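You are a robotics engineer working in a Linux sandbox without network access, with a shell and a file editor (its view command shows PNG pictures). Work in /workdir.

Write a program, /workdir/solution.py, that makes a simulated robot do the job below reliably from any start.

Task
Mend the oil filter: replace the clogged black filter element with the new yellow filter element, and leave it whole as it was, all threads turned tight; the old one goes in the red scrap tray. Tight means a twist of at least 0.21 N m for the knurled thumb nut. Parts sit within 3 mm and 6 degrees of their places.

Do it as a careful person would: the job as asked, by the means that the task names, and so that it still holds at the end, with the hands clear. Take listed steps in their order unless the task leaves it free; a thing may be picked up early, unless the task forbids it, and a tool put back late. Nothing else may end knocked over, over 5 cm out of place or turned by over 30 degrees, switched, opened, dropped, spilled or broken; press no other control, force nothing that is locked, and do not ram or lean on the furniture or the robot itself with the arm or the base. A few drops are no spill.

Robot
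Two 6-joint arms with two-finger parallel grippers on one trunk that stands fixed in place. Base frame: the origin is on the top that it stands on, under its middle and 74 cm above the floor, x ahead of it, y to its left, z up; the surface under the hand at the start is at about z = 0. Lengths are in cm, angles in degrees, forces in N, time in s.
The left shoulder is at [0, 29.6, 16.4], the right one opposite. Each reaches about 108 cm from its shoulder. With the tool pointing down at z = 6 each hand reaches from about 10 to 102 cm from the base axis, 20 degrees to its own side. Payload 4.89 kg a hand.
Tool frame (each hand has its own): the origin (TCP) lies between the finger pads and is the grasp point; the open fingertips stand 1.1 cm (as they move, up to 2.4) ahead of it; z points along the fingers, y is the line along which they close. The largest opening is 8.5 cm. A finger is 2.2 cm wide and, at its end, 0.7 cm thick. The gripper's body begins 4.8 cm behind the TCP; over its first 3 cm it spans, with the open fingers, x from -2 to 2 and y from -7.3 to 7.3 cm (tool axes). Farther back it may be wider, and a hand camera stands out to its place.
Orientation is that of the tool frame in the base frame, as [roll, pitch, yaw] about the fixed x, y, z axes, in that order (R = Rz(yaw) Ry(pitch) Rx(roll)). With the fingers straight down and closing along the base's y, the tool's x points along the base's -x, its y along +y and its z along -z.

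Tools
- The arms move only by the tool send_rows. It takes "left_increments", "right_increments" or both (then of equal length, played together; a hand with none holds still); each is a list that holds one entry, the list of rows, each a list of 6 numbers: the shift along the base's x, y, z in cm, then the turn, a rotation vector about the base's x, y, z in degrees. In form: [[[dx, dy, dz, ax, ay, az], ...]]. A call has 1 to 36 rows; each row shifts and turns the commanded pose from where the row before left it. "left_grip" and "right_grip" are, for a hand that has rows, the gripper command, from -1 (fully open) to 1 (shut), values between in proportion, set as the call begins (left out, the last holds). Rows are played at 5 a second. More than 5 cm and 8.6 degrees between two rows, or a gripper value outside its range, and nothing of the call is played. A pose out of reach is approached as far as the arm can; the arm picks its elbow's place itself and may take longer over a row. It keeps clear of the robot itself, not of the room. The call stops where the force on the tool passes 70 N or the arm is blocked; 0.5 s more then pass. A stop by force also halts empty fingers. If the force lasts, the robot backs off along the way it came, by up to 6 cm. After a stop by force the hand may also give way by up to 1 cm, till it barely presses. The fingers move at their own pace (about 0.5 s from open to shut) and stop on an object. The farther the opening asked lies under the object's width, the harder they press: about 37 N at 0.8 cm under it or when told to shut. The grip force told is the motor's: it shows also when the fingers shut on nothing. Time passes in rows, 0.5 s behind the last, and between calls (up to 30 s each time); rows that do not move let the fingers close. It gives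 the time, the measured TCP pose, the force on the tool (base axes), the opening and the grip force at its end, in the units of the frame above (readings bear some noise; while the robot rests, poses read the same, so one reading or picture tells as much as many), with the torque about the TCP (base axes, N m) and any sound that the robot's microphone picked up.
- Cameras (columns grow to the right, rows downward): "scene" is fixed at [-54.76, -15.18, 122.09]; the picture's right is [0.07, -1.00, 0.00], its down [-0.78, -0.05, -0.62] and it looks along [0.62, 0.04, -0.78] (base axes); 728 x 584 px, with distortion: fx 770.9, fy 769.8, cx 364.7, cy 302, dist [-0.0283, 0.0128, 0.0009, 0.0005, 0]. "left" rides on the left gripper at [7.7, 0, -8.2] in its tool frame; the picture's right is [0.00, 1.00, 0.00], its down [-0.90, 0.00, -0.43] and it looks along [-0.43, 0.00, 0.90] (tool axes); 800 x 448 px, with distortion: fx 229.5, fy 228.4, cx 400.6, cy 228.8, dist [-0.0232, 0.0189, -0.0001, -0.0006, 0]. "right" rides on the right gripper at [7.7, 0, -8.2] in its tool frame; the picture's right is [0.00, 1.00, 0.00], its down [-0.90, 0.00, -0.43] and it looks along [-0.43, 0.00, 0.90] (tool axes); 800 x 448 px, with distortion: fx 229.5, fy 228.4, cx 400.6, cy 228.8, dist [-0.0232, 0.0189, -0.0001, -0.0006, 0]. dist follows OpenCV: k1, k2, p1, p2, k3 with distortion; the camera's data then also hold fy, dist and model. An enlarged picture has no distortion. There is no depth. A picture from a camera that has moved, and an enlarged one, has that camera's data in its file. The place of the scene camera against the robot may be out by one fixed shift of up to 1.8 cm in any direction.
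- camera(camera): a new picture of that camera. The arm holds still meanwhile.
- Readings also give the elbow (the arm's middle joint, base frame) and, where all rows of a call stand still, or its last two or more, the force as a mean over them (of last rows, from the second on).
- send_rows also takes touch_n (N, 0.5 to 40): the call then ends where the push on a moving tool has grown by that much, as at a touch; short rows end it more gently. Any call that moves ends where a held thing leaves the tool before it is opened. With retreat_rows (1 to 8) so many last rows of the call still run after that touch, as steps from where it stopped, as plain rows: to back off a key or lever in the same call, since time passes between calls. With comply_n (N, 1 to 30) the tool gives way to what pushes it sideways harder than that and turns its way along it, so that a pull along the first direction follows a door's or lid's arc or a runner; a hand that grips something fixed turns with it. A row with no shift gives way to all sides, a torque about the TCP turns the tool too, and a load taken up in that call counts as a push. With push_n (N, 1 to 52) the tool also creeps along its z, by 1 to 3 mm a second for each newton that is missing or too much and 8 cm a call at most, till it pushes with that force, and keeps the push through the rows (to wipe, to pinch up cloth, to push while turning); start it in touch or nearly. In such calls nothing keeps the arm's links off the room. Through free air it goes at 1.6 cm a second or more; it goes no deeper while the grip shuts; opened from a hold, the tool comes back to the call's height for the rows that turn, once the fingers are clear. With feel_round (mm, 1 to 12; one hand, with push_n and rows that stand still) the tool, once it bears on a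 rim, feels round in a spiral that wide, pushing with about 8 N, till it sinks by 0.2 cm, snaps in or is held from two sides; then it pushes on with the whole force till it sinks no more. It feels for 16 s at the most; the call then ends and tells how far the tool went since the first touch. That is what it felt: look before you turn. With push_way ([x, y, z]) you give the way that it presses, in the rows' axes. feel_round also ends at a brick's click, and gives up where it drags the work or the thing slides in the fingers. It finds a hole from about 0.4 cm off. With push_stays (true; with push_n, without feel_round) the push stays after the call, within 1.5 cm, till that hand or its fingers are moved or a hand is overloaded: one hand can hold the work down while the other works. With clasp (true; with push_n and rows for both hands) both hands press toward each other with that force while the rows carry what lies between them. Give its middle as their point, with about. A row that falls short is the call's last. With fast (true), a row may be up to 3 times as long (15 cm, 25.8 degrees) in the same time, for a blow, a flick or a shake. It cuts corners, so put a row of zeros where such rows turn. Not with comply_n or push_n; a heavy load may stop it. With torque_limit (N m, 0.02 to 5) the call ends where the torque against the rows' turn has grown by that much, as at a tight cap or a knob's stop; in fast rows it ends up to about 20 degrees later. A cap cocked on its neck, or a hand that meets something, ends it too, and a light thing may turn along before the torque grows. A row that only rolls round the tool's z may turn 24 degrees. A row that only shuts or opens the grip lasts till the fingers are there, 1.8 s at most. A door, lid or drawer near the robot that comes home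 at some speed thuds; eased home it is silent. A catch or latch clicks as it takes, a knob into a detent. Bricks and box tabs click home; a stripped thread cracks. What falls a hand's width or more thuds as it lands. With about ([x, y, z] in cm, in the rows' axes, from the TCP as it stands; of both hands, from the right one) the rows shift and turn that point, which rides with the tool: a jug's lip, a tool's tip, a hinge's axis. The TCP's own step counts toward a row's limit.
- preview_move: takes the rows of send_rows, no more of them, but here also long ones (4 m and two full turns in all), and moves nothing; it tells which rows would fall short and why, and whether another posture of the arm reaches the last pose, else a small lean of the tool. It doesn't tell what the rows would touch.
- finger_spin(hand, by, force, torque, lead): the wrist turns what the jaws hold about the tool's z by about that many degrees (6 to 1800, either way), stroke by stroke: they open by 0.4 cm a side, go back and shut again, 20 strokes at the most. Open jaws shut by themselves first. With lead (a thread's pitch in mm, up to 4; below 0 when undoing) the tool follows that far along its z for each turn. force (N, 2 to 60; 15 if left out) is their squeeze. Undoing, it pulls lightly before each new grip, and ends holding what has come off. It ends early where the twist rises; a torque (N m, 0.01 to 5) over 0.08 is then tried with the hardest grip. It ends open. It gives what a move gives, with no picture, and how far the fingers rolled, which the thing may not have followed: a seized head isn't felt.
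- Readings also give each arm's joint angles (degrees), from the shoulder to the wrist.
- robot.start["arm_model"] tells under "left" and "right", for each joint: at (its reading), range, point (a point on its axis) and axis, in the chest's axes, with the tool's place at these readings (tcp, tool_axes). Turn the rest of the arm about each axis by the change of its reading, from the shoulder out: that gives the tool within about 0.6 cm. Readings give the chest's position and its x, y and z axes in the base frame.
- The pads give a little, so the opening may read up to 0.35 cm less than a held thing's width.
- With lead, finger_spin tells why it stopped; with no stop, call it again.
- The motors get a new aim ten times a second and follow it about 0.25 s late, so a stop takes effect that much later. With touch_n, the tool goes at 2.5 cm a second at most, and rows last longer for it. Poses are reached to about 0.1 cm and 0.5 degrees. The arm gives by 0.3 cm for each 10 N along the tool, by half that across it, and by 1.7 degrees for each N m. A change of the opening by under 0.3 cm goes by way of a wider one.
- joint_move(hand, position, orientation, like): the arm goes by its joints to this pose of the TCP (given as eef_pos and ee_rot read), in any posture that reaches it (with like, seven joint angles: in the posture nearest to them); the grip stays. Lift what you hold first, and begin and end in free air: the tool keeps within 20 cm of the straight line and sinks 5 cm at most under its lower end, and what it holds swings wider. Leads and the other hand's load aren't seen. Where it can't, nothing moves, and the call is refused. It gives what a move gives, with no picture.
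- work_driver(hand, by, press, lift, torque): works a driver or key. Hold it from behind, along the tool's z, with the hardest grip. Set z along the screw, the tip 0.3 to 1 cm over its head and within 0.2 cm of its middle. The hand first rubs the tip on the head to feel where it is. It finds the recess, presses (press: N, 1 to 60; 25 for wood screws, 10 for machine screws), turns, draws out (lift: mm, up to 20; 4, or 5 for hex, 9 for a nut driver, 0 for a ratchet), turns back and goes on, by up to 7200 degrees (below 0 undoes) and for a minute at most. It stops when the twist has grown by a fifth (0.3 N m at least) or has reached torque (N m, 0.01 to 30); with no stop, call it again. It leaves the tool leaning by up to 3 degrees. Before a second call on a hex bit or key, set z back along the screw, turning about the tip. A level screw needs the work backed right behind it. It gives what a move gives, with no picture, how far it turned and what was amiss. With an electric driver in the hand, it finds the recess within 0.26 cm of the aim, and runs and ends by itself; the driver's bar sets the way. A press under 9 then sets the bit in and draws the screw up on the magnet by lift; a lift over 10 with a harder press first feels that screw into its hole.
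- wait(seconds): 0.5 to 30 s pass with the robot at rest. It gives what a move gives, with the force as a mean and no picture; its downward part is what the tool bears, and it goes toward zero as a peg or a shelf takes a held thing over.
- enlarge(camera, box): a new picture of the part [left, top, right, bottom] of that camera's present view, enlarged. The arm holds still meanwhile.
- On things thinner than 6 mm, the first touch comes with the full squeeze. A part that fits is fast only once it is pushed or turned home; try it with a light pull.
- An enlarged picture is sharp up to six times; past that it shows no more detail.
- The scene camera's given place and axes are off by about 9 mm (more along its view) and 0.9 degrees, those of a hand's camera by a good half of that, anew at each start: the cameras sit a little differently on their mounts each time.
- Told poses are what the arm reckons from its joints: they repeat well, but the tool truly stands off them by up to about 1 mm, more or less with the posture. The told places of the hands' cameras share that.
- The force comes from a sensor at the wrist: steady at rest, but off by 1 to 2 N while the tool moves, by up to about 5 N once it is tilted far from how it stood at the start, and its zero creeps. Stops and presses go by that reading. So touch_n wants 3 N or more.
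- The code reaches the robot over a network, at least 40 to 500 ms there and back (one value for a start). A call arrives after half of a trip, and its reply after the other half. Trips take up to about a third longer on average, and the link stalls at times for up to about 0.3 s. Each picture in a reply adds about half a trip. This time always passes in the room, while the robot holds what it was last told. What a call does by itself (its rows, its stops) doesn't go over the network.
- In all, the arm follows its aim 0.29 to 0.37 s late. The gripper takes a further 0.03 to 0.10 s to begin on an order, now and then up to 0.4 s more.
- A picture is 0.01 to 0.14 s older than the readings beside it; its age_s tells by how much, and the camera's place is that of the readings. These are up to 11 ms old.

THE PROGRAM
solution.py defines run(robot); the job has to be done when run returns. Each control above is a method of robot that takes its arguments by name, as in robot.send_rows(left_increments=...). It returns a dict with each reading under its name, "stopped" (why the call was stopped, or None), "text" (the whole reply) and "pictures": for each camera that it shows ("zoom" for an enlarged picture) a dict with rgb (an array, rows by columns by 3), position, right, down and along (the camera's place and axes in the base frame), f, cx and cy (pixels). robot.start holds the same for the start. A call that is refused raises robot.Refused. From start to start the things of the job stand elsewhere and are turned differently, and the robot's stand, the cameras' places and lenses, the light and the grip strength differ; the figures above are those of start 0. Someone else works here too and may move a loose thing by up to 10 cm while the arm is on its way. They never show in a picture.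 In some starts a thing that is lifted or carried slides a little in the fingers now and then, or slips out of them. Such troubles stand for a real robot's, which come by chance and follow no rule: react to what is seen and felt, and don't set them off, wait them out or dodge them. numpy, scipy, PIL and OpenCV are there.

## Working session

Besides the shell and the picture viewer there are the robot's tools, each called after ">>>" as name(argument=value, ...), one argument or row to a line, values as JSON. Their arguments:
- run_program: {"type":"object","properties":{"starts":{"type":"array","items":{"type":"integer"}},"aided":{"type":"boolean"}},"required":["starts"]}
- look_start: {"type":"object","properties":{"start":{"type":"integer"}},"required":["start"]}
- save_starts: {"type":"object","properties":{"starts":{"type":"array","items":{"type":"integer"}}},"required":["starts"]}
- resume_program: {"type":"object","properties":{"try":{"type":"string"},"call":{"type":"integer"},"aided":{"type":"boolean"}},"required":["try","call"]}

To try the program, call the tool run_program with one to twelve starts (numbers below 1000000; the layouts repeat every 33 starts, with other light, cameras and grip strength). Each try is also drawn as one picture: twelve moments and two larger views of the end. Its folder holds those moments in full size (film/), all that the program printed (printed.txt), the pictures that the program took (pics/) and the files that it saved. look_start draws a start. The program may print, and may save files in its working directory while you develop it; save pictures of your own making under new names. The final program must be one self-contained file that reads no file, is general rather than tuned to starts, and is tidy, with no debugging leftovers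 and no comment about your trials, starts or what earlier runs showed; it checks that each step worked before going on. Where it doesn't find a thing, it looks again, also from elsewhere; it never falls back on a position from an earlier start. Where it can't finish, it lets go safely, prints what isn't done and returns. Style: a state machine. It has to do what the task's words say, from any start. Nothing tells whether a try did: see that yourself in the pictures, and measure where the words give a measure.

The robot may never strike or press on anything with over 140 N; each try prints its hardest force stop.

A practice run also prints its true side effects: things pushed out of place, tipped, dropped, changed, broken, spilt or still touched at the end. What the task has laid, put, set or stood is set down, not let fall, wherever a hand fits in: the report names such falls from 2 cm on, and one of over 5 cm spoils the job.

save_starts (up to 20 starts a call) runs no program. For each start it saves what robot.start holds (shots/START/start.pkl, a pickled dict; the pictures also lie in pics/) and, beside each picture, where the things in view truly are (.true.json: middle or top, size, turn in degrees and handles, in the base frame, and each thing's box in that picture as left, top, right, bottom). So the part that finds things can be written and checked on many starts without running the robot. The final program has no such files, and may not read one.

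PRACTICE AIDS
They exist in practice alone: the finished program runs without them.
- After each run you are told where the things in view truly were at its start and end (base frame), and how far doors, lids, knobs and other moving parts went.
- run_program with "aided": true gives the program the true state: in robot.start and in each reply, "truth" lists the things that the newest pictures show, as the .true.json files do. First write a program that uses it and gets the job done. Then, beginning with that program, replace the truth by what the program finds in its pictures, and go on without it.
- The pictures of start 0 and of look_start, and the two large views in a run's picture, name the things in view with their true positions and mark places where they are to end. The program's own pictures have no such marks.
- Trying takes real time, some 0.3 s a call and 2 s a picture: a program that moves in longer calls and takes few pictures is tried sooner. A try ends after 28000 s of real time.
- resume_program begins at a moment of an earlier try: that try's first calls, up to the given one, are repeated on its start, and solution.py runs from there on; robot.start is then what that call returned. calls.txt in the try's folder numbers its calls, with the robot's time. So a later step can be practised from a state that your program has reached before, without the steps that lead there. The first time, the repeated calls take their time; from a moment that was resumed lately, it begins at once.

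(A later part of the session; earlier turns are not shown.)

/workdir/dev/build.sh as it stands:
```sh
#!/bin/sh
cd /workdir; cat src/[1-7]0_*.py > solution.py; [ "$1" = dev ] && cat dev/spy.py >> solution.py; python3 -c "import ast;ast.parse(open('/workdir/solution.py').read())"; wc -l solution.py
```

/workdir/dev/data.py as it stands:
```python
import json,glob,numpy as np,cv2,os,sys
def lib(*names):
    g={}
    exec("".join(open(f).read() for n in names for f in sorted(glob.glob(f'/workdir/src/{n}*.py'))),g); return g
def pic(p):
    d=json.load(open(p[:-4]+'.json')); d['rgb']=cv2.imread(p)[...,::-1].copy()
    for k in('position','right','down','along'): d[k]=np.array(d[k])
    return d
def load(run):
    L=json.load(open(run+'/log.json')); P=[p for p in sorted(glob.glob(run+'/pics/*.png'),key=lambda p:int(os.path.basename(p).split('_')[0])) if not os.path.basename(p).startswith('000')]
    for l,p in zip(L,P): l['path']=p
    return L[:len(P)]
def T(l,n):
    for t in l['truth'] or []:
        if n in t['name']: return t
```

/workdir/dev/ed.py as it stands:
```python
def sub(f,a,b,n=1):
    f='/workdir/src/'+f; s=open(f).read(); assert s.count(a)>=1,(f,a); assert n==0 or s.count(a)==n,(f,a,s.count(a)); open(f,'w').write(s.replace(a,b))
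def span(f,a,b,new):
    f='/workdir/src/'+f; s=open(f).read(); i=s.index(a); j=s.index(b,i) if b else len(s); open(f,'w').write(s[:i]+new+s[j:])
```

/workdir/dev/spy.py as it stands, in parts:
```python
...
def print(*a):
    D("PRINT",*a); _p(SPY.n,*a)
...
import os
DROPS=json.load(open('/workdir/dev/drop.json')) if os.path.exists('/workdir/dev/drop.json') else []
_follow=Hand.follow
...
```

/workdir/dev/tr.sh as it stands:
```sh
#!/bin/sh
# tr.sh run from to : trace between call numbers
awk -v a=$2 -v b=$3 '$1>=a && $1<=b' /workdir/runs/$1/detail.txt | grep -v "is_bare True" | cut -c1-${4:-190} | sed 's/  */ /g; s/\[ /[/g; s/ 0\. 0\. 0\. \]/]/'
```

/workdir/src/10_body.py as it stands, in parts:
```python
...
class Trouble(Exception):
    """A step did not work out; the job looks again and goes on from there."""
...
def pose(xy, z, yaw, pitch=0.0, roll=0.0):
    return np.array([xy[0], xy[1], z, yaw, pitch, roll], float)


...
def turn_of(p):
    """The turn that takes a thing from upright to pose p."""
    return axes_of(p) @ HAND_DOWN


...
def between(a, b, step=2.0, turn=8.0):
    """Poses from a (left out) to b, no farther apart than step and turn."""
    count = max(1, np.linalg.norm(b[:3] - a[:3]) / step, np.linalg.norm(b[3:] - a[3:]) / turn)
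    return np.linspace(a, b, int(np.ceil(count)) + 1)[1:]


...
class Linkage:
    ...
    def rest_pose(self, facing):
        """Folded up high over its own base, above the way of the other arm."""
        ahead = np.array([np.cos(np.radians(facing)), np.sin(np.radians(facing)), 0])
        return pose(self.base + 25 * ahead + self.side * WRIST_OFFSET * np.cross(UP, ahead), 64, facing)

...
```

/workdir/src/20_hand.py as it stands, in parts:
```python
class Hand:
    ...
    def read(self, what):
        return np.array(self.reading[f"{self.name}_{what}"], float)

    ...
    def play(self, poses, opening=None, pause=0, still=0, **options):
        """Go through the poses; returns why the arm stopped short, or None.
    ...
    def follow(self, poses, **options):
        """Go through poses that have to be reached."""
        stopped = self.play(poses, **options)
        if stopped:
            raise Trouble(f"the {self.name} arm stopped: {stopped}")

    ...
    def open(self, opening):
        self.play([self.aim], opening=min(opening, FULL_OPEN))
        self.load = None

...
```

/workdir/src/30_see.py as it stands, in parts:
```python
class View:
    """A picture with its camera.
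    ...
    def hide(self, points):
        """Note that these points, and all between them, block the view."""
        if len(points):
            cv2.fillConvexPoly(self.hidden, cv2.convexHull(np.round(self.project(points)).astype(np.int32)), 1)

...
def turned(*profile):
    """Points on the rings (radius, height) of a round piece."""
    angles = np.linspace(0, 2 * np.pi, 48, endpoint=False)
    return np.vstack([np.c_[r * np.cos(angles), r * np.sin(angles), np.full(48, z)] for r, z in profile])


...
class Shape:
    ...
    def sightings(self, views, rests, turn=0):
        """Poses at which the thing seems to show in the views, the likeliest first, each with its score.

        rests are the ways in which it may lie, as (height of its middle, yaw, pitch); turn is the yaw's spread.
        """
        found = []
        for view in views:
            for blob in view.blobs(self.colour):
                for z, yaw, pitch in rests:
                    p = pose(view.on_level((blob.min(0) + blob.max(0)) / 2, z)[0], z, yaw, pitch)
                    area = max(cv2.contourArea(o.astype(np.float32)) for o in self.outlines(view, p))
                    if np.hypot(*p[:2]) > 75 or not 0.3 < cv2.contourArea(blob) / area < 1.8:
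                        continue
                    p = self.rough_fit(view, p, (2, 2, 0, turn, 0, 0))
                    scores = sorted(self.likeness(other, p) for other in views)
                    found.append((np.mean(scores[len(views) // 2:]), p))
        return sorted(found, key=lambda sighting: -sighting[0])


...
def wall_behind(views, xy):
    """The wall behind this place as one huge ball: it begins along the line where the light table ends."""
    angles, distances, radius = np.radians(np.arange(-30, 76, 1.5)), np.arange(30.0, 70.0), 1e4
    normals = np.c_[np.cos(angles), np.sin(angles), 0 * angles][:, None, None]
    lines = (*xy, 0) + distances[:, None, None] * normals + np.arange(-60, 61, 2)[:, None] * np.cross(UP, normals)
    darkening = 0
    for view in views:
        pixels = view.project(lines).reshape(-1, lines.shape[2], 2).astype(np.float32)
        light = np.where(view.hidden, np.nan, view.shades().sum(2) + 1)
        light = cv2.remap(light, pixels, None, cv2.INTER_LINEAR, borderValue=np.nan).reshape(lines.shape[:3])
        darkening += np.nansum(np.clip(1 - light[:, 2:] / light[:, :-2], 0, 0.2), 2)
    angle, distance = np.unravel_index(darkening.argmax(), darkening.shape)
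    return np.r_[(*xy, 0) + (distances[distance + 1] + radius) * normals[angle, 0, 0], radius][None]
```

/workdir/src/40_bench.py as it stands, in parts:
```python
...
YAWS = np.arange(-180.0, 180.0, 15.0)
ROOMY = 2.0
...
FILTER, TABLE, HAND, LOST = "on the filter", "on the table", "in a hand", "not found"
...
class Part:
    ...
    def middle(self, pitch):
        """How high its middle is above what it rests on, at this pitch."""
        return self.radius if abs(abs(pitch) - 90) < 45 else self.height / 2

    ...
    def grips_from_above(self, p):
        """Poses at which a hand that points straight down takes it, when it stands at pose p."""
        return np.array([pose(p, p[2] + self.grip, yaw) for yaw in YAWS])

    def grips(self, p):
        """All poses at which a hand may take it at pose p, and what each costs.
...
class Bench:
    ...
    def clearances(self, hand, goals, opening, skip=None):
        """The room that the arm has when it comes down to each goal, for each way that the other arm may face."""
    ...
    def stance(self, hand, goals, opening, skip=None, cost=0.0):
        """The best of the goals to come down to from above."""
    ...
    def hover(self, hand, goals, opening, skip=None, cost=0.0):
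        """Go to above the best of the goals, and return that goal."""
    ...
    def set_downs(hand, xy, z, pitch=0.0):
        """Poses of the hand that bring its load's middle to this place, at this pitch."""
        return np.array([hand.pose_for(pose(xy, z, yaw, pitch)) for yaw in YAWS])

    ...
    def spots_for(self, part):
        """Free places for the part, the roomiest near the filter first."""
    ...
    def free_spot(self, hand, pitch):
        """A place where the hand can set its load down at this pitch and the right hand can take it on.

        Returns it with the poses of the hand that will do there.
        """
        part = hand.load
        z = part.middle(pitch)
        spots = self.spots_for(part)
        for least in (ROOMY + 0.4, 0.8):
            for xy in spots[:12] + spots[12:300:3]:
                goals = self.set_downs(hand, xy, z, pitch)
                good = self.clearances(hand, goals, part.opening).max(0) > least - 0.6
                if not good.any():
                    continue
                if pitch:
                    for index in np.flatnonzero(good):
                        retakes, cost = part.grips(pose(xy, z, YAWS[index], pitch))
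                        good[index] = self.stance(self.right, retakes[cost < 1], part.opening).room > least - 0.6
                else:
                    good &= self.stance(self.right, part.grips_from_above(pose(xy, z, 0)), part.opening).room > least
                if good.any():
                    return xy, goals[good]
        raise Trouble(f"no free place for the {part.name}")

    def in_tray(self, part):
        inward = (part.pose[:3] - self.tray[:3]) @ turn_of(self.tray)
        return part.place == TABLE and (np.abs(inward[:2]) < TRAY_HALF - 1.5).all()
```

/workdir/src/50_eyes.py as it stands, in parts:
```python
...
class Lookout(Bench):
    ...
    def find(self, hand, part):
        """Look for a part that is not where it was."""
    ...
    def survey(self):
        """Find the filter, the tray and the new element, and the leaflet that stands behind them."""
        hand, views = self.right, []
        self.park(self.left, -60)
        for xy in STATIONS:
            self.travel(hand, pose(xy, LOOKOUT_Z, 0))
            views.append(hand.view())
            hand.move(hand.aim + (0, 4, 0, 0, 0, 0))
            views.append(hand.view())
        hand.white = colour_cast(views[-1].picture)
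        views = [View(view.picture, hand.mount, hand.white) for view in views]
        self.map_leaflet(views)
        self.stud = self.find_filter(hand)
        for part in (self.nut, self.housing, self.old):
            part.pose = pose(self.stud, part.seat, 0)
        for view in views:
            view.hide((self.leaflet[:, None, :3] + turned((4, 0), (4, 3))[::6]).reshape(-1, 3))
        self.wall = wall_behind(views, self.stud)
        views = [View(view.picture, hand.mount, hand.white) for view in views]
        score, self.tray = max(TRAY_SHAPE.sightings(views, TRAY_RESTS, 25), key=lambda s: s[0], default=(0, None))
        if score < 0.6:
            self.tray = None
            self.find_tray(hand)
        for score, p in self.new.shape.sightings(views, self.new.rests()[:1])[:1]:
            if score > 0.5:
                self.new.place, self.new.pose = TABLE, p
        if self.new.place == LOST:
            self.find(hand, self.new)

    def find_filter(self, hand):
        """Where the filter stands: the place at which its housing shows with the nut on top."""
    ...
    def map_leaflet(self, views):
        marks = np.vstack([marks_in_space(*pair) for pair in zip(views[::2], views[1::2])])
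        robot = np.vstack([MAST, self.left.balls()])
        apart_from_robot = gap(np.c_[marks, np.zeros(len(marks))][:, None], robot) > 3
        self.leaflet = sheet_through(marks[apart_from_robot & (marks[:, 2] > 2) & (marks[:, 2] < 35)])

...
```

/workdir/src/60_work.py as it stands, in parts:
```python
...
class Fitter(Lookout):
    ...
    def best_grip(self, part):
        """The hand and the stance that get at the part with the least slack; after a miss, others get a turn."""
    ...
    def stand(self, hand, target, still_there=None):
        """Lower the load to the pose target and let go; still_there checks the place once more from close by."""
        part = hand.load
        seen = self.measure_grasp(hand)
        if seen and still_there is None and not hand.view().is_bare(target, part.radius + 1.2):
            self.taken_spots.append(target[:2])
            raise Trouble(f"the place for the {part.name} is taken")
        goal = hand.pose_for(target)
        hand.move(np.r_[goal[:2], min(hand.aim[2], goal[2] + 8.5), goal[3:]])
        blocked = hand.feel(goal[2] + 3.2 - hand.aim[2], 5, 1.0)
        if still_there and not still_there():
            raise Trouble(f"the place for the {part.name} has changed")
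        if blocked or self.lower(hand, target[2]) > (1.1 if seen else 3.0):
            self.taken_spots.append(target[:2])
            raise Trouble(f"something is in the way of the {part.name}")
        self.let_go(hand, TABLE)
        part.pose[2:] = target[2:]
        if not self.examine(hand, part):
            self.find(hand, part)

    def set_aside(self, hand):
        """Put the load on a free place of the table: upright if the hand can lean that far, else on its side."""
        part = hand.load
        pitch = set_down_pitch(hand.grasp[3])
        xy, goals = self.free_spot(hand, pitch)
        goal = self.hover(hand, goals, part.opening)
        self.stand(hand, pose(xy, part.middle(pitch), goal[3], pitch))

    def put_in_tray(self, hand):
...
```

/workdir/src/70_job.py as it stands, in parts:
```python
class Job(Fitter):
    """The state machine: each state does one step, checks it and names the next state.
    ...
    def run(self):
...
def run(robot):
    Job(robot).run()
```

```bash
cd /workdir; cat > /tmp/e.py <<'E'
import sys; sys.path.insert(0,'/workdir/dev')
from ed import *
sub('30_see.py','(distances[distance + 1] + radius)','(distances[distance] + radius)')
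sub('50_eyes.py','''        for view in views:
            view.hide((self.leaflet[:, None, :3] + turned((4, 0), (4, 3))[::6]).reshape(-1, 3))
        self.wall = wall_behind(views, self.stud)
        views = [View(view.picture, hand.mount, hand.white) for view in views]
''','')
sub('50_eyes.py','''        if self.new.place == LOST:
            self.find(hand, self.new)

''','''        for view in views:
            view.hide((self.leaflet[:, None, :3] + turned((4, 0), (4, 3))[::6]).reshape(-1, 3))
        self.wall = wall_behind(views, self.stud)
        if self.new.place == LOST:
            self.find(hand, self.new)

''')
sub('50_eyes.py','''and the leaflet that stands behind them.''','''and the leaflet and the wall behind them.''')
E
python3 /tmp/e.py
cat > dev/off.py <<'E'
import sys,pickle,time; sys.path.insert(0,'/workdir/dev')
from data import *
g=lib('10','20','30','40','50','60','70'); globals().update(g)
np.set_printoptions(precision=2,suppress=True,linewidth=200)
class R:
    start=pickle.load(open('/workdir/shots/0/start.pkl','rb'))
def job(run):
    J=Job(R); L=load(run)
    J.stud=np.array([T(l,'hous') for l in L if T(l,'hous')][0]['centre'][:2])
    t=[t for l in L for t in l['truth'] if 'tray' in t['name'] and 'centre' in t][0]; J.tray=pose(t['centre'],1.4,t['yaw'])
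    e=[T(l,'yellow') for l in L if T(l,'yellow')][0]; J.new.pose=pose(e['centre'],2.9,0); J.new.place=TABLE
    J.left.aim=J.left.links.rest_pose(-45); J.left.resting=-45
    views=[View(pic(l['path']),np.zeros(6),np.ones(3)) for l in L[:6]]
    J.map_leaflet(views)
    for view in views: view.hide((J.leaflet[:, None, :3] + turned((4, 0), (4, 3))[::6]).reshape(-1, 3))
    J.wall=wall_behind(views,J.stud)
    return J
E
cat > /tmp/t.py <<'E'
exec(open('/workdir/dev/off.py').read())
J=job('/workdir/runs/023_start210')
print(J.leaflet[:,:3].min(0),J.leaflet[:,:3].max(0))
def cmap(part):
  for x in range(44,6,-2):
    print('%3d'%x,' '.join('%4.1f'%np.clip(J.stance(J.right,part.grips_from_above(pose((x,y),part.middle(0),0)),part.opening).room,-1,9) for y in range(30,-38,-3)))
  print('   ',' '.join('%4d'%y for y in range(30,-38,-3)))
J.new.place=LOST
cmap(J.housing)
E
python3 /tmp/t.py
```

```text
[ 19.83 -43.24  -0.41] [48.99  1.71 28.54]
 44 -1.0 -1.0 -1.0 -1.0 -1.0 -1.0 -1.0 -1.0 -1.0 -1.0 -1.0 -1.0 -1.0 -1.0 -1.0 -1.0 -1.0 -1.0 -1.0 -1.0 -1.0 -1.0 -1.0
 42 -1.0 -0.9 -0.5 -0.6 -1.0 -1.0 -1.0 -1.0 -1.0 -1.0 -1.0 -1.0 -1.0 -1.0 -1.0 -1.0 -1.0 -1.0 -1.0 -1.0 -1.0 -1.0 -1.0
 40 -0.3 -0.5 -0.9 -1.0 -1.0 -1.0 -1.0 -1.0 -1.0 -1.0 -1.0 -1.0 -1.0 -1.0 -1.0 -1.0 -1.0 -1.0 -1.0 -1.0 -1.0 -1.0 -1.0
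 38 -0.3 -1.0 -1.0 -1.0 -1.0 -1.0 -1.0 -1.0 -1.0 -1.0 -1.0 -1.0 -1.0 -1.0 -1.0 -1.0 -1.0 -1.0 -1.0 -1.0 -1.0 -1.0 -1.0
 36 -0.1 -1.0 -1.0 -1.0 -1.0 -1.0 -1.0 -1.0 -1.0 -1.0 -1.0 -1.0 -1.0 -1.0 -1.0 -1.0 -1.0 -1.0 -1.0 -1.0 -1.0 -1.0 -1.0
 34  0.5 -0.8 -1.0 -1.0 -1.0 -1.0 -1.0 -1.0 -1.0 -1.0 -1.0 -1.0 -1.0 -1.0 -1.0 -1.0 -1.0 -1.0 -1.0 -1.0 -1.0 -1.0 -1.0
 32  1.0 -0.2 -1.0 -1.0 -1.0 -1.0 -1.0 -1.0 -1.0 -1.0 -1.0 -1.0 -1.0 -1.0 -1.0 -1.0 -1.0 -1.0 -1.0 -1.0 -1.0 -1.0 -1.0
 30  1.7  0.4 -1.0 -1.0 -1.0 -1.0 -1.0 -1.0 -1.0 -1.0 -1.0 -1.0 -1.0 -1.0 -1.0 -1.0 -1.0 -1.0 -1.0 -1.0 -1.0 -1.0 -1.0
 28  2.6  1.2 -0.3 -1.0 -1.0 -1.0 -1.0 -1.0 -0.4 -1.0 -1.0 -1.0 -1.0 -1.0 -1.0 -1.0 -1.0 -1.0 -1.0 -1.0 -1.0 -1.0 -1.0
 26  3.6  2.2  0.2 -1.0 -1.0 -1.0 -1.0 -0.5  0.9 -1.0 -1.0 -1.0 -1.0 -1.0 -1.0 -1.0 -1.0 -1.0 -1.0 -1.0 -1.0 -1.0 -1.0
 24  4.6  3.3  1.0 -1.0 -1.0 -1.0 -0.5  0.8  2.0 -0.4 -1.0 -1.0 -1.0 -1.0 -1.0 -1.0 -1.0 -0.3  0.5 -1.0 -1.0 -1.0 -1.0
 22  3.2  3.4  2.1 -0.1 -1.0 -0.7  0.6  1.5  3.0  1.0 -0.6 -0.9 -1.0 -1.0 -0.7 -0.1  0.7  1.5 -1.0 -1.0 -1.0 -1.0 -1.0
 20  3.4  3.1  2.1  0.9  0.1  0.5  1.7  0.7  1.9  2.6  1.2  0.4 -0.4 -0.1  0.7  1.5  2.4 -1.0 -1.0 -1.0 -1.0 -1.0 -1.0
 18  2.5  2.8  1.0  2.1  1.1  0.2  1.5  2.0  1.3  3.0  2.3  1.7  0.5  0.8  1.4  2.0  2.9 -1.0 -1.0 -1.0 -1.0 -1.0 -1.0
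 16  2.1  2.1  0.9  2.2  0.7  0.4  0.3  1.6  1.3  3.2  1.4  1.3  0.3  1.0  1.9  2.2  3.0 -1.0 -1.0 -1.0 -1.0 -1.0 -1.0
 14  1.5  1.9  2.1  1.1  1.1  1.4 -0.0  1.1  1.3  2.2  1.8  2.0  1.0  0.3  0.9  1.5  3.1 -1.0 -1.0 -1.0 -1.0 -1.0 -1.0
 12  0.5  1.9  1.7  0.2  0.5  1.4  0.4  2.3  0.9  1.9  1.6  0.7 -0.1 -0.3 -0.2  0.3 -1.0 -1.0 -1.0 -1.0 -1.0 -1.0 -1.0
 10 -0.3  2.4  1.8  0.9  0.6  0.3  1.1  1.7  1.0  1.9  0.7 -0.6 -0.8 -1.0 -0.8 -0.1 -1.0 -1.0 -1.0 -1.0 -1.0 -1.0 -1.0
  8 -0.8  2.0  1.3  2.2  0.7  0.3  2.3  0.7  1.9  0.5 -0.8 -0.6 -0.8 -1.0 -1.0 -0.7 -1.0 -1.0 -1.0 -1.0 -1.0 -1.0 -1.0
      30   27   24   21   18   15   12    9    6    3    0   -3   -6   -9  -12  -15  -18  -21  -24  -27  -30  -33  -36
```

```bash
cd /workdir; cat > /tmp/e.py <<'E'
import sys; sys.path.insert(0,'/workdir/dev')
from ed import *
span('40_bench.py','        spots = self.spots_for(part)\n','    def in_tray','''        spots, most, best = self.spots_for(part), 0.3, None
        for xy in spots[:30] + spots[30:330:3]:
            goals = self.set_downs(hand, xy, z, pitch)
            room = self.clearances(hand, goals, part.opening).max(0)
            if pitch:
                for index in np.flatnonzero(room > most):
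                    retakes, cost = part.grips(pose(xy, z, YAWS[index], pitch))
                    room[index] = min(room[index], self.stance(self.right, retakes[cost < 1], part.opening).room)
            elif room.max() > most:
                retakes = part.grips_from_above(pose(xy, z, 0))
                room = np.minimum(room, self.stance(self.right, retakes, part.opening).room)
            if room.max() > most:
                most, best = room.max() + 0.2, (xy, goals[room > min(room.max(), ROOMY) - 0.2])
            if most > ROOMY + 0.5:
                break
        if best is None:
            raise Trouble(f"no free place for the {part.name}")
        return best

''')
sub('20_hand.py','''        """Go through poses that have to be reached."""
        stopped = self.play(poses, **options)
        if stopped:
''','''        """Go through poses that have to be reached; an arm that is stopped backs off along its way."""
        way = np.array([self.aim, *poses])
        stopped = self.play(poses, **options)
        if stopped:
            if "blocked" in stopped:
                reached = np.linalg.norm(way - self.aim, axis=1).argmin()
                self.play(between(self.aim, way[max(reached - 2, 0)]))
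''')
sub('60_work.py','''        goal = self.hover(hand, goals, part.opening)
        self.stand(hand, pose(xy, part.middle(pitch), goal[3], pitch))
''','''        self.taken_spots.append(xy)
        goal = self.hover(hand, goals, part.opening)
        self.stand(hand, pose(xy, part.middle(pitch), goal[3], pitch))
        self.taken_spots.pop()
''')
sub('60_work.py','''            self.taken_spots.append(target[:2])
''','',2)
E
python3 /tmp/e.py
cat > dev/eval_spots.py <<'E'
exec(open('/workdir/dev/off.py').read())
import glob
from multiprocessing import Pool
def one(run):
    try: J=job(run)
    except Exception as e: return run+' '+repr(e)
    out=[run.split('/')[-1],'L%d'%(int(run.split('start')[-1])%33)]
    t=time.time()
    def put(hand,part,lean=0):
        hand.load=part; part.place=HAND; hand.grasp=np.array([0,0,-part.grip,-lean])
        try: xy,goals=J.free_spot(hand,0)
        except Trouble as e: out.append(str(e)); return
        s=J.stance(hand,goals,part.opening); hand.load=None
        part.place=TABLE; part.pose=pose(xy,part.middle(0),0); out.append(f"{part.name[:3]} {xy} {s.room:.1f}")
    retake=lambda p:J.stance(J.right,p.grips_from_above(p.pose),p.opening,p).room
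    if retake(J.new)<=ROOMY:
        h,s=J.best_grip(J.new); out.append(f"relay {h.name} {s.room:.1f} {J.new.slack}"); J.new.slack=0
        put(h,J.new,s.goal[4])
    put(J.right,J.nut); put(J.right,J.housing)
    out.append('retake '+' '.join('%.1f'%retake(p) for p in (J.new,J.housing,J.nut)))
    J.right.load=J.old; J.right.grasp=np.array([0,0,-1.9,0])
    shifts = np.array([[x, y, 0] for x in (0, -2.2, 2.2) for y in (0, -3, 3)]) @ turn_of(J.tray).T
    goals = np.vstack([J.set_downs(J.right, J.tray[:3] + shift, 3.3) for shift in shifts])
    out.append('tray %.1f'%J.stance(J.right,goals,J.old.opening).room)
    out.append('stud %.1f'%J.stance(J.right,J.set_downs(J.right,J.stud,7.1),8.2,FILTER).room)
    return ' '.join(out)+' %.0fs'%(time.time()-t)
runs=[r for r in sorted(glob.glob('/workdir/runs/0*_start*')) if os.path.exists(r+'/log.json') and r.split('/')[-1][:3] in sys.argv[1:]]
for r in Pool(os.cpu_count()).map(one,runs): print(r)
E
nproc; OMP_NUM_THREADS=1 python3 dev/eval_spots.py 014 015 023
```

```text
2
014_start100 L1 thu [ 38. -22.] 4.1 hou [  8. -14.] 4.8 retake 2.6 4.8 4.1 tray 2.7 stud 3.5 1s
/workdir/runs/014_start101 IndexError('list index out of range')
014_start102 L3 relay left 2.3 0.0 new [12.  4.] 3.1 thu [24.  4.] 3.5 hou [ 30. -32.] 3.3 retake 2.5 3.3 3.5 tray 2.7 stud 3.5 2s
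/workdir/runs/014_start103 IndexError('list index out of range')
014_start104 L5 relay left 2.9 0.0 new [ 22. -22.] 3.5 thu [ 26. -10.] 2.9 hou [ 8. 20.] 2.8 retake 4.5 2.8 2.9 tray 2.6 stud 3.5 1s
014_start105 L6 thu [ 32. -26.] 4.6 hou [  8. -14.] 4.8 retake 2.9 4.8 4.6 tray 2.6 stud 3.5 1s
/workdir/runs/014_start106 IndexError('list index out of range')
014_start107 L8 thu [14. -6.] 3.3 hou [ 36. -24.] 6.3 retake 3.2 6.3 3.3 tray 2.6 stud 3.5 1s
014_start108 L9 thu [30. -2.] 4.6 hou [ 24. -24.] 2.9 retake 1.7 2.9 4.6 tray 2.7 stud 3.5 1s
014_start109 L10 relay left 7.6 0.0 new [ 26. -22.] 5.5 thu [18.  6.] 3.7 hou [ 14. -12.] 7.4 retake 5.1 7.4 3.7 tray 2.6 stud 3.5 1s
014_start110 L11 relay left 5.1 0.0 new [  8. -16.] 3.8 thu [30. 10.] 5.3 hou [ 22. -22.] 3.5 retake 4.8 3.5 5.3 tray 2.7 stud 3.5 2s
/workdir/runs/014_start99 IndexError('list index out of range')
015_start111 L12 relay left 2.1 0.0 new [24.  6.] 3.5 thu [22. 28.] 4.0 hou [30. 28.] 1.9 retake 2.5 1.9 3.5 tray 2.6 stud 3.3 5s
015_start112 L13 thu [ 38. -22.] 5.3 hou [  8. -14.] 4.8 retake 3.0 4.8 5.3 tray 2.6 stud 3.5 1s
/workdir/runs/015_start113 IndexError('list index out of range')
015_start116 L17 relay left 2.3 0.0 new [18.  0.] 3.0 thu [ 20. -16.] 3.1 hou [20. -8.] 2.3 retake 2.8 2.3 2.6 tray 2.7 stud 3.3 2s
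/workdir/runs/015_start119 IndexError('list index out of range')
015_start120 L21 thu [22.  4.] 3.0 hou [ 24. -22.] 3.2 retake 3.4 3.2 3.0 tray 2.7 stud 2.9 1s
/workdir/runs/015_start122 IndexError('list index out of range')
015_start124 L25 relay left 7.9 0.0 new [ 36. -22.] 6.4 thu [ 18. -16.] 5.4 hou [18.  8.] 5.5 retake 5.1 5.5 5.4 tray 2.7 stud 3.5 1s
/workdir/runs/015_start125 IndexError('list index out of range')
/workdir/runs/015_start127 IndexError('list index out of range')
023_start198 L0 relay right 1.7 0.0 new [ 26. -26.] 4.5 thu [ 34. -18.] 5.0 hou [ 38. -30.] 6.0 retake 4.5 6.0 3.7 tray 2.7 stud 3.5 1s
023_start200 L2 relay left 5.0 0.0 new [ 14. -18.] 6.5 thu [ 12. -12.] 2.5 hou [24. 28.] 2.8 retake 3.3 2.8 2.5 tray 2.7 stud 2.5 3s
023_start202 L4 relay left 2.8 0.0 new [14.  4.] 3.1 thu [ 18. -16.] 2.8 hou [24. 18.] 1.4 retake 3.3 1.4 2.8 tray 2.7 stud 3.3 3s
023_start210 L12 relay left 2.1 0.0 new [24. 26.] 5.1 thu [20.  4.] 2.4 hou [14.  0.] 1.8 retake 2.9 1.8 0.3 tray 2.6 stud 3.3 7s
023_start212 L14 relay left 3.7 0.0 new [18. 10.] 4.1 thu [ 20. -18.] 3.9 hou [ 8. 10.] 2.7 retake 2.7 2.7 3.9 tray 2.7 stud 2.9 2s
023_start215 L17 relay left 2.3 0.0 new [18.  0.] 3.0 thu [ 20. -12.] 2.8 hou [ 20. -20.] 2.9 retake 2.7 2.9 2.2 tray 2.7 stud 3.3 2s
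023_start219 L21 thu [22.  4.] 2.9 hou [ 24. -24.] 3.9 retake 3.4 3.9 2.9 tray 2.7 stud 2.9 1s
023_start221 L23 relay left 2.7 0.0 new [ 26. -26.] 5.7 thu [ 34. -16.] 4.4 hou [ 40. -26.] 5.7 retake 4.5 5.7 3.5 tray 2.3 stud 3.5 1s
```

```bash
cd /workdir; dev/build.sh dev; dev/tr.sh 023_start202 212 300 170 | grep -v "pull_at\|turn_nut"; for s in 198 200 202 212 215 219 221; do echo $s $(grep " tw " runs/023_start$s/detail.txt | awk '{printf "%s ",$4}'); done
```

```text
1713 solution.py
217 363.7 measure_grasp right True [0.06 0.03 -1. -0.1 ] [5.96 -10.16 18.83] sup 0.79 lik 0.84 ERR [0.06 -0.06 -0.07] 0 
217 363.7 set_aside right
217 363.7 free_spot right (array([18., -18.]), '.') 
218 368.0 ! heard: thud | stopped in row 12 (right hand): the held thing left the tool [17.87, -18.08, 19.75] [0.5, -0.2, 0.0] 0.0
218 368.0 PRINT Trouble: the right arm stopped: stopped in row 12 (right hand): the held thing left the tool; the commanded pose is now the measured one.
218 368.0 recover
220 370.6 remove_housing
220 370.6 find right housing
222 370.6 examine right housing True [14.85 -15.98 3.9 -0.58 0. 0. ] sup 0.97 lik 0.94 ERR [-0.05 -0.08 0. ] 0 
224 374.4 examine right housing True [14.87 -15.95 3.9 -0.58 0. 0. ] sup 0.98 lik 0.98 ERR [-0.03 -0.05 0. ] 0 
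225 375.9 bring_in_reach housing
225 375.9 scrap_old_element
225 375.9 lift_off old element
226 378.3 hover right [5.97 -10.03 9. 60. 0. 0. ] clr 2.2 -45 
228 379.4 examine right old element True [6. -10.09 7.06] sup 1.0 lik 0.66 ERR [-0. -0.09 -0.04] 0 
233 392.8 measure_grasp right True [-0.03 -0.08 -2.09 0.1 ] [6.03 -10.02 17.74] sup 0.96 lik 0.36 ERR [0.03 -0.12 -0.06] 0 
233 392.8 put_in_tray right
234 396.2 hover right [9.25 18.02 5.39 75. -0.1 0. ] clr 3.3 -45 
235 396.2 find_tray right None [9.19 18.82 1.4 111.18 0. 0. ] sup 0 lik 0.98 
236 396.2 measure_grasp right True [-0.06 -0.1 -2.05 0.1 ] [9.25 18.06 17.76] sup 0.97 lik 0.38 ERR [0.05 -0.04 -0.04] 0 
240 403.8 ! stopped in row 10 (right hand): touch [9.14, 18.26, 5.33] [0.0, -0.1, 0.9] 4.42
241 403.8 measure_grasp right True [-0.06 -0.07 -2.06 0.1 ] [9.19 18.19 3.27] sup 0.98 lik 0.97 ERR [-0.01 -0.11 -0.03] 0 
241 403.8 lower right -0.03 [0. -0.1 0.9] sup 0 lik 0 
244 406.8 examine right old element True [9.17 18.25 3.2 75. 0.58 0. ] sup 1.0 lik 0.77 ERR [-0.03 -0.05 -0.1 ] 0 
245 406.8 find_tray right None [9.22 18.77 1.4 111.02 0. 0. ] sup 0 lik 0.98 
245 406.8 fit_new_element
245 406.8 slide_on new element
245 406.8 bring_in_reach new element
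245 406.8 pick_up right new element .
246 409.4 hover right new element [14.09 3.98 4.8 75. 0. 0. ] clr 3.2 -45 
249 414.7 examine right new element True [14.07 3.71 2.9 -90. 0. 0. ] sup 1.0 lik 0.99 ERR [-0.03 -0.09 0. ] 0 
252 419.0 examine right new element True [14.06 3.67 2.9 -90. 0. 0. ] sup 1.0 lik 0.98 ERR [-0.04 -0.13 0. ] 0 
256 423.5 measure_grasp right True [0.05 -0.03 -1.86 0. ] [14.09 3.72 17.91] sup 1.0 lik 0.88 ERR [-0.01 -0.08 0.01] 0 
257 425.7 hover right [5.92 -10.07 8.96 75. 0. 0. ] clr 4.1 -45 
258 425.7 measure_grasp right True [-0. -0.07 -1.84 0. ] [5.94 -10.07 17.87] sup 0.97 lik 0.88 ERR [0.04 -0.17 -0.03] 0 
260 426.9 measure_grasp right True [0.02 -0.05 -1.83 0. ] [5.94 -10.02 16.77] sup 0.98 lik 0.88 ERR [0.04 -0.12 -0.03] 0 
262 433.4 ! stopped in row 24 (right hand): touch [5.9, -10.05, 10.02] [0.4, -0.4, -0.4] 4.42
263 433.4 measure_grasp right True [0.03 -0.07 -1.85 0. ] [5.97 -10.04 8.17] sup 0.97 lik 0.84 ERR [-0.03 -0.14 -0.03] 0 
263 433.4 lower right 1.07 [0.4 -0.4 -0.4] sup 0 lik 0 
264 439.1 ! the right tool went since the first touch: [0.04, -0.15, 0.03] | stopped in row 5 (right hand): it sank and bears again, or is held from two sides [5.9
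265 440.2 ! stopped in row 2 (right hand): touch [5.97, -10.2, 8.91] [0.0, 0.9, 0.5] 4.42
266 440.2 measure_grasp right True [0.06 -0.06 -1.85 -0. ] [6.04 -10.13 7.06] sup 0.94 lik 0.84 ERR [0.04 -0.03 -0.04] 0 
266 440.2 lower right -0.04 [0. 0.9 0.5] sup 0 lik 0 
269 443.0 examine right new element True [5.99 -10.2 7.29] sup 0.99 lik 0.91 ERR [-0.01 -0.2 0.19] 0 
269 443.0 fit_housing
269 443.0 slide_on housing
269 443.0 bring_in_reach housing
269 443.0 pick_up right housing .
270 446.5 hover right housing [14.87 -15.95 4.8 150. 0. 0. ] clr 2.4 -45 
273 451.2 examine right housing True [14.87 -16. 3.9 -0.58 0. 0. ] sup 0.85 lik 0.92 ERR [-0.03 -0.1 0. ] 0 
276 456.3 examine right housing True [14.87 -15.97 3.9 -0.58 0. 0. ] sup 0.91 lik 0.94 ERR [-0.03 -0.07 0. ] 0 
280 461.0 measure_grasp right True [-0.05 -0.01 -0.95 -0.3 ] [14.87 -16.01 18.79] sup 0.77 lik 0.8 ERR [-0.03 -0.11 -0.11] 0 
281 462.9 hover right [5.92 -10. 9.05 150. 0.3 0. ] clr 3.4 -45 
282 462.9 measure_grasp right True [-0.04 0.02 -0.97 -0.3 ] [5.93 -10.06 18.8 ] sup 0.81 lik 0.8 ERR [0.03 -0.06 -0.1 ] 0 
287 466.7 measure_grasp right True [-0.05 0.03 -0.97 -0.3 ] [6.04 -10.01 17.77] sup 0.82 lik 0.81 ERR [0.04 -0.01 -0.03] 0 
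292 475.3 ! stopped in row 21 (right hand): touch [5.88, -10.0, 11.5] [0.0, -0.4, -1.0] 5.79
293 475.3 measure_grasp right True [-0.04 0.03 -0.97 -0.3 ] [5.9 -10.05 10.53] sup 0.83 lik 0.88 ERR [-0. -0.05 -0.07] 1 
293 475.3 lower right 2.43 [0. -0.4 -1. ] sup 0 lik 0 
294 480.1 ! the right tool went since the first touch: [0.01, -0.05, -0.58] | stopped in row 5 (right hand): it sank and bears again, or is held from two sides [5.
295 481.2 ! stopped in row 2 (right hand): touch [5.99, -10.05, 9.02] [0.3, -0.3, 1.9] 5.79
296 481.2 measure_grasp right True [0.07 0.01 -0.99 -0.3 ] [5.92 -10.03 8.03] sup 0.83 lik 0.87 ERR [-0.08 -0.03 -0.07] 0 
296 481.2 lower right -0.07 [0.3 -0.3 1.9] sup 0 lik 0 
299 484.1 examine right housing True [5.91 -10.05 7.89] sup 0.97 lik 0.93 ERR [-0.09 -0.05 -0.21] 0 
299 484.1 fit_nut
299 484.1 screw_down
299 484.1 bring_in_reach thumb nut
299 484.1 pick_up right thumb nut .
300 490.0 hover right thumb nut [17.98 -6.06 2.5 -15. 0. 0. ] clr 1.2 -45 
198 0.0 0.0 -0.01 0.0 0.12 0.4 0.48 0.0 0.0
200 0.0 0.01 0.01 0.0 0.0 -0.02 0.19 0.07 0.22 0.38 0.33 0.01 0.02
202 0.0 -0.01 -0.01 -0.01 0.02 0.12 0.09 0.27 0.07 0.34 0.33 0.0 -0.01
212 0.01 0.04 0.03 0.04 -0.03 0.12 0.22 0.24 0.24 0.24 0.41 0.52 0.02 0.02
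215 0.0 0.0 0.01 0.02 0.06 0.11 0.22 0.25 0.18 0.4 0.26 0.45 0.01 0.0
219 0.01 0.0 0.01 0.01 0.0 0.03 0.11 0.01 0.08 0.14 0.03 0.23 0.17 0.03 0.25 0.17 0.29 0.47 0.57 0.01 0.0
221 0.0 0.0 0.0 0.0 0.0 -0.03 0.09 -0.05 0.32 0.33 0.44 -0.01 -0.01
```

>>> run_program(
  starts=[210,201,203,204,205,206,207,208,209,211,213,214],
  aided=true,
)

```text
start 210: the program ran to its end; ended at 819 s after 394 calls; force stops 0; side effects: none; picture: runs/024_start210/film.png
truly, at the start (base frame, cm): yellow filter element middle [2.4, -29.0, 2.9], turned -13.0 degrees; blue filter housing middle [6.0, -10.0, 8.1], turned -90.0 degrees; knurled thumb nut middle [6.0, -10.0, 12.8], turned -90.0 degrees; red scrap tray top [13.0, 15.8, 0.4], turned -127.0 degrees; leaflet middle [36.0, -20.5, 13.3], turned -72.0 degrees
truly, at the end (base frame, cm): yellow filter element middle [6.0, -10.0, 7.1], turned -14.0 degrees; blue filter housing middle [6.0, -10.0, 8.1], turned -94.0 degrees; knurled thumb nut middle [6.0, -10.0, 12.8], turned 26.0 degrees; clogged black filter element middle [12.1, 16.0, 3.3], turned -90.0 degrees; red scrap tray top [13.0, 15.8, 0.4], turned -127.0 degrees
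176 Trouble: the thumb nut did not come up: stopped in row 5 (right hand): the held thing left the tool; the commanded pose is now the measured one.
387 The thumb nut is tightened with 0.39 N m.
394 Done: the new element is in, the nut is tight and the old element is in the tray.

start 201: the program ran to its end; ended at 657 s after 372 calls; force stops 0; side effects: none; picture: runs/024_start201/film.png
truly, at the start (base frame, cm): yellow filter element middle [8.2, -26.9, 2.9], turned -169.0 degrees; blue filter housing middle [16.0, -10.0, 8.1], turned -90.0 degrees; knurled thumb nut middle [16.0, -10.0, 12.8], turned -90.0 degrees; leaflet middle [42.2, -0.8, 13.3], turned -107.0 degrees
truly, at the end (base frame, cm): yellow filter element middle [16.0, -9.9, 7.1], turned -167.0 degrees; blue filter housing middle [16.0, -10.0, 8.1], turned -164.0 degrees; knurled thumb nut middle [16.0, -10.0, 12.8], turned 73.0 degrees; clogged black filter element middle [13.3, 17.5, 3.3], turned -120.0 degrees; red scrap tray top [13.9, 18.2, 0.4], turned -111.0 degrees
365 The thumb nut is tightened with 0.37 N m.
372 Done: the new element is in, the nut is tight and the old element is in the tray.

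start 203: the program ran to its end; ended at 694 s after 382 calls; force stops 0; side effects: none; picture: runs/024_start203/film.png
truly, at the start (base frame, cm): yellow filter element middle [13.0, -27.8, 2.9], turned 74.0 degrees; blue filter housing middle [11.0, -10.0, 8.1], turned -90.0 degrees; knurled thumb nut middle [11.0, -10.0, 12.8], turned -90.0 degrees; red scrap tray top [22.4, 8.4, 0.4], turned -112.0 degrees; leaflet middle [44.4, -9.0, 13.3], turned -89.0 degrees; red scrap tray middle [22.4, 8.4, 1.4], turned -112.0 degrees
truly, at the end (base frame, cm): yellow filter element middle [11.0, -10.0, 7.1], turned 73.0 degrees; blue filter housing middle [11.0, -10.0, 8.1], turned 90.0 degrees; knurled thumb nut middle [11.0, -10.0, 12.8], turned -80.0 degrees; clogged black filter element middle [22.6, 7.5, 3.3], turned -75.0 degrees; red scrap tray top [22.4, 8.4, 0.4], turned -112.0 degrees
375 The thumb nut is tightened with 0.33 N m.
382 Done: the new element is in, the nut is tight and the old element is in the tray.

start 204: the program ran to its end; ended at 597 s after 349 calls; force stops 0; side effects: none; picture: runs/024_start204/film.png
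truly, at the start (base frame, cm): yellow filter element middle [41.6, -9.0, 2.9], turned -91.0 degrees; blue filter housing middle [26.0, -10.0, 8.1], turned -90.0 degrees; knurled thumb nut middle [26.0, -10.0, 12.8], turned -90.0 degrees; red scrap tray top [32.6, 15.4, 0.4], turned -59.0 degrees; leaflet middle [57.0, -12.7, 13.3], turned -88.0 degrees; red scrap tray middle [32.6, 15.4, 1.4], turned -59.0 degrees
truly, at the end (base frame, cm): yellow filter element middle [26.1, -10.0, 7.1], turned -91.0 degrees; blue filter housing middle [26.0, -10.0, 8.1], turned -74.0 degrees; knurled thumb nut middle [26.0, -10.0, 12.8], turned -71.0 degrees; clogged black filter element middle [31.9, 15.8, 3.3], turned -75.0 degrees; red scrap tray top [32.6, 15.4, 0.4], turned -59.0 degrees
342 The thumb nut is tightened with 0.45 N m.
349 Done: the new element is in, the nut is tight and the old element is in the tray.

start 205: the program ran to its end; ended at 693 s after 406 calls; force stops 0; side effects: none; picture: runs/024_start205/film.png
truly, at the start (base frame, cm): yellow filter element middle [28.1, -15.5, 2.9], turned 151.0 degrees; blue filter housing middle [16.0, -10.0, 8.1], turned -90.0 degrees; knurled thumb nut middle [16.0, -10.0, 12.8], turned -90.0 degrees; red scrap tray top [7.9, 18.4, 0.4], turned -56.0 degrees; leaflet middle [45.4, -20.6, 13.3], turned -83.0 degrees
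truly, at the end (base frame, cm): yellow filter element middle [16.0, -9.9, 7.1], turned 151.0 degrees; blue filter housing middle [16.0, -10.0, 8.1], turned -78.0 degrees; knurled thumb nut middle [16.0, -10.0, 12.8], turned 73.0 degrees; clogged black filter element middle [8.3, 18.0, 3.3], turned 15.0 degrees; red scrap tray top [7.9, 18.4, 0.4], turned -56.0 degrees
146 Trouble: the thumb nut did not come up: stopped in row 5 (right hand): the held thing left the tool; the commanded pose is now the measured one.
182 Trouble: the housing did not come up: stopped in row 11 (right hand): the held thing left the tool; the commanded pose is now the measured one.
282 Trouble: the thumb nut is not where it was.
399 The thumb nut is tightened with 0.35 N m.
406 Done: the new element is in, the nut is tight and the old element is in the tray.

start 206: the program ran to its end; ended at 637 s after 333 calls; force stops 0; side effects: none; picture: runs/024_start206/film.png
truly, at the start (base frame, cm): yellow filter element middle [25.9, -18.3, 2.9], turned 22.0 degrees; blue filter housing middle [31.0, -5.0, 8.1], turned -90.0 degrees; knurled thumb nut middle [31.0, -5.0, 12.8], turned -90.0 degrees; red scrap tray top [28.8, 14.6, 0.4], turned -89.0 degrees; leaflet middle [57.1, -18.3, 13.3], turned -90.0 degrees; red scrap tray middle [28.8, 14.6, 1.4], turned -89.0 degrees
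truly, at the end (base frame, cm): yellow filter element middle [31.0, -5.0, 7.1], turned 22.0 degrees; blue filter housing middle [31.0, -5.0, 8.1], turned -91.0 degrees; knurled thumb nut middle [31.0, -5.0, 12.8], turned 35.0 degrees; clogged black filter element middle [29.1, 13.9, 3.3], turned -45.0 degrees; red scrap tray top [28.8, 14.6, 0.4], turned -89.0 degrees
326 The thumb nut is tightened with 0.37 N m.
333 Done: the new element is in, the nut is tight and the old element is in the tray.

start 207: the program ran to its end; ended at 619 s after 365 calls; force stops 0; side effects: none; picture: runs/024_start207/film.png
truly, at the start (base frame, cm): yellow filter element middle [26.4, -14.2, 2.9], turned -95.0 degrees; blue filter housing middle [16.0, -10.0, 8.1], turned -90.0 degrees; knurled thumb nut middle [16.0, -10.0, 12.8], turned -90.0 degrees; red scrap tray top [20.3, 11.9, 0.4], turned -72.0 degrees; leaflet middle [45.4, -14.0, 13.3], turned -103.0 degrees
truly, at the end (base frame, cm): yellow filter element middle [16.1, -10.0, 7.1], turned -93.0 degrees; blue filter housing middle [16.0, -10.0, 8.1], turned -93.0 degrees; knurled thumb nut middle [16.0, -10.0, 12.8], turned -99.0 degrees; clogged black filter element middle [20.8, 12.9, 3.3], turned -90.0 degrees; red scrap tray top [20.3, 11.9, 0.4], turned -72.0 degrees
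358 The thumb nut is tightened with 0.37 N m.
365 Done: the new element is in, the nut is tight and the old element is in the tray.

start 208: the program ran to its end; ended at 732 s after 433 calls; force stops 0; side effects: none; picture: runs/024_start208/film.png
truly, at the start (base frame, cm): yellow filter element middle [20.8, -22.8, 2.9], turned 86.0 degrees; blue filter housing middle [31.0, -5.0, 8.1], turned -90.0 degrees; knurled thumb nut middle [31.0, -5.0, 12.8], turned -90.0 degrees; red scrap tray top [40.7, 20.2, 0.4], turned -57.0 degrees; leaflet middle [58.6, -16.0, 13.3], turned -104.0 degrees; red scrap tray middle [40.7, 20.2, 1.4], turned -57.0 degrees
truly, at the end (base frame, cm): yellow filter element middle [31.0, -5.0, 7.1], turned 73.0 degrees; blue filter housing middle [31.1, -5.0, 8.1], turned -88.0 degrees; knurled thumb nut middle [31.0, -5.0, 12.8], turned -25.0 degrees; clogged black filter element middle [40.8, 20.1, 3.3], turned -75.0 degrees; red scrap tray top [40.7, 20.2, 0.4], turned -57.0 degrees
175 Trouble: the thumb nut has slipped out.
208 Trouble: the thumb nut is not where it was.
302 Trouble: the housing has slipped out.
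426 The thumb nut is tightened with 0.42 N m.
433 Done: the new element is in, the nut is tight and the old element is in the tray.

start 209: the program ran to its end; ended at 704 s after 383 calls; force stops 0; side effects: none; picture: runs/024_start209/film.png
truly, at the start (base frame, cm): yellow filter element middle [10.4, -20.3, 2.9], turned 106.0 degrees; blue filter housing middle [21.0, -5.0, 8.1], turned -90.0 degrees; knurled thumb nut middle [21.0, -5.0, 12.8], turned -90.0 degrees; leaflet middle [45.8, -9.7, 13.3], turned -109.0 degrees
truly, at the end (base frame, cm): yellow filter element middle [21.0, -5.0, 7.1], turned 105.0 degrees; blue filter housing middle [21.0, -5.0, 8.1], turned -92.0 degrees; knurled thumb nut middle [21.0, -5.0, 12.8], turned 72.0 degrees; clogged black filter element middle [14.7, 18.9, 3.3], turned -75.0 degrees; red scrap tray top [15.4, 19.4, 0.4], turned -130.0 degrees
188 Trouble: the housing did not come up: stopped in row 8 (right hand): the force on the tool changed by as much as was asked; the commanded pose now lies on the row's line, as far along as the tool got.
376 The thumb nut is tightened with 0.37 N m.
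383 Done: the new element is in, the nut is tight and the old element is in the tray.

start 211: the program ran to its end; ended at 615 s after 363 calls; force stops 0; side effects: none; picture: runs/024_start211/film.png
truly, at the start (base frame, cm): yellow filter element middle [37.8, -8.0, 2.9], turned -17.0 degrees; blue filter housing middle [26.0, -10.0, 8.1], turned -90.0 degrees; knurled thumb nut middle [26.0, -10.0, 12.8], turned -90.0 degrees; red scrap tray top [37.2, 12.3, 0.4], turned -107.0 degrees; leaflet middle [59.6, -20.2, 13.3], turned -87.0 degrees; red scrap tray middle [37.2, 12.3, 1.4], turned -107.0 degrees
truly, at the end (base frame, cm): yellow filter element middle [26.0, -10.0, 7.1], turned -17.0 degrees; blue filter housing middle [26.0, -10.0, 8.1], turned -74.0 degrees; knurled thumb nut middle [26.0, -10.0, 12.8], turned -179.0 degrees; clogged black filter element middle [38.1, 11.9, 3.3], turned -60.0 degrees; red scrap tray top [37.2, 12.3, 0.4], turned -107.0 degrees
356 The thumb nut is tightened with 0.38 N m.
363 Done: the new element is in, the nut is tight and the old element is in the tray.

start 213: the program ran to its end; ended at 646 s after 384 calls; force stops 0; side effects: none; picture: runs/024_start213/film.png
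truly, at the start (base frame, cm): yellow filter element middle [20.7, -28.2, 2.9], turned 146.0 degrees; blue filter housing middle [16.0, -5.0, 8.1], turned -90.0 degrees; knurled thumb nut middle [16.0, -5.0, 12.8], turned -90.0 degrees; red scrap tray top [15.1, 15.2, 0.4], turned -60.0 degrees; leaflet middle [40.6, 8.2, 13.3], turned -103.0 degrees
truly, at the end (base frame, cm): yellow filter element middle [16.1, -5.0, 7.1], turned 146.0 degrees; blue filter housing middle [16.0, -5.0, 8.1], turned -90.0 degrees; knurled thumb nut middle [16.0, -5.0, 12.8], turned -1.0 degrees; clogged black filter element middle [13.8, 15.2, 3.3], turned -75.0 degrees; red scrap tray top [15.1, 15.2, 0.4], turned -60.0 degrees
377 The thumb nut is tightened with 0.34 N m.
384 Done: the new element is in, the nut is tight and the old element is in the tray.

start 214: the program ran to its end; ended at 669 s after 386 calls; force stops 0; side effects: none; picture: runs/024_start214/film.png
truly, at the start (base frame, cm): yellow filter element middle [11.4, -28.5, 2.9], turned 55.0 degrees; blue filter housing middle [16.0, -10.0, 8.1], turned -90.0 degrees; knurled thumb nut middle [16.0, -10.0, 12.8], turned -90.0 degrees; red scrap tray top [21.9, 14.8, 0.4], turned -122.0 degrees; leaflet middle [45.8, 3.2, 13.3], turned -98.0 degrees
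truly, at the end (base frame, cm): yellow filter element middle [16.0, -10.0, 7.1], turned 56.0 degrees; blue filter housing middle [16.0, -10.0, 8.1], turned -90.0 degrees; knurled thumb nut middle [16.0, -10.0, 12.8], turned 148.0 degrees; clogged black filter element middle [22.0, 15.4, 3.3], turned -165.0 degrees; red scrap tray top [21.9, 14.8, 0.4], turned -122.0 degrees
379 The thumb nut is tightened with 0.51 N m.
386 Done: the new element is in, the nut is tight and the old element is in the tray.
```

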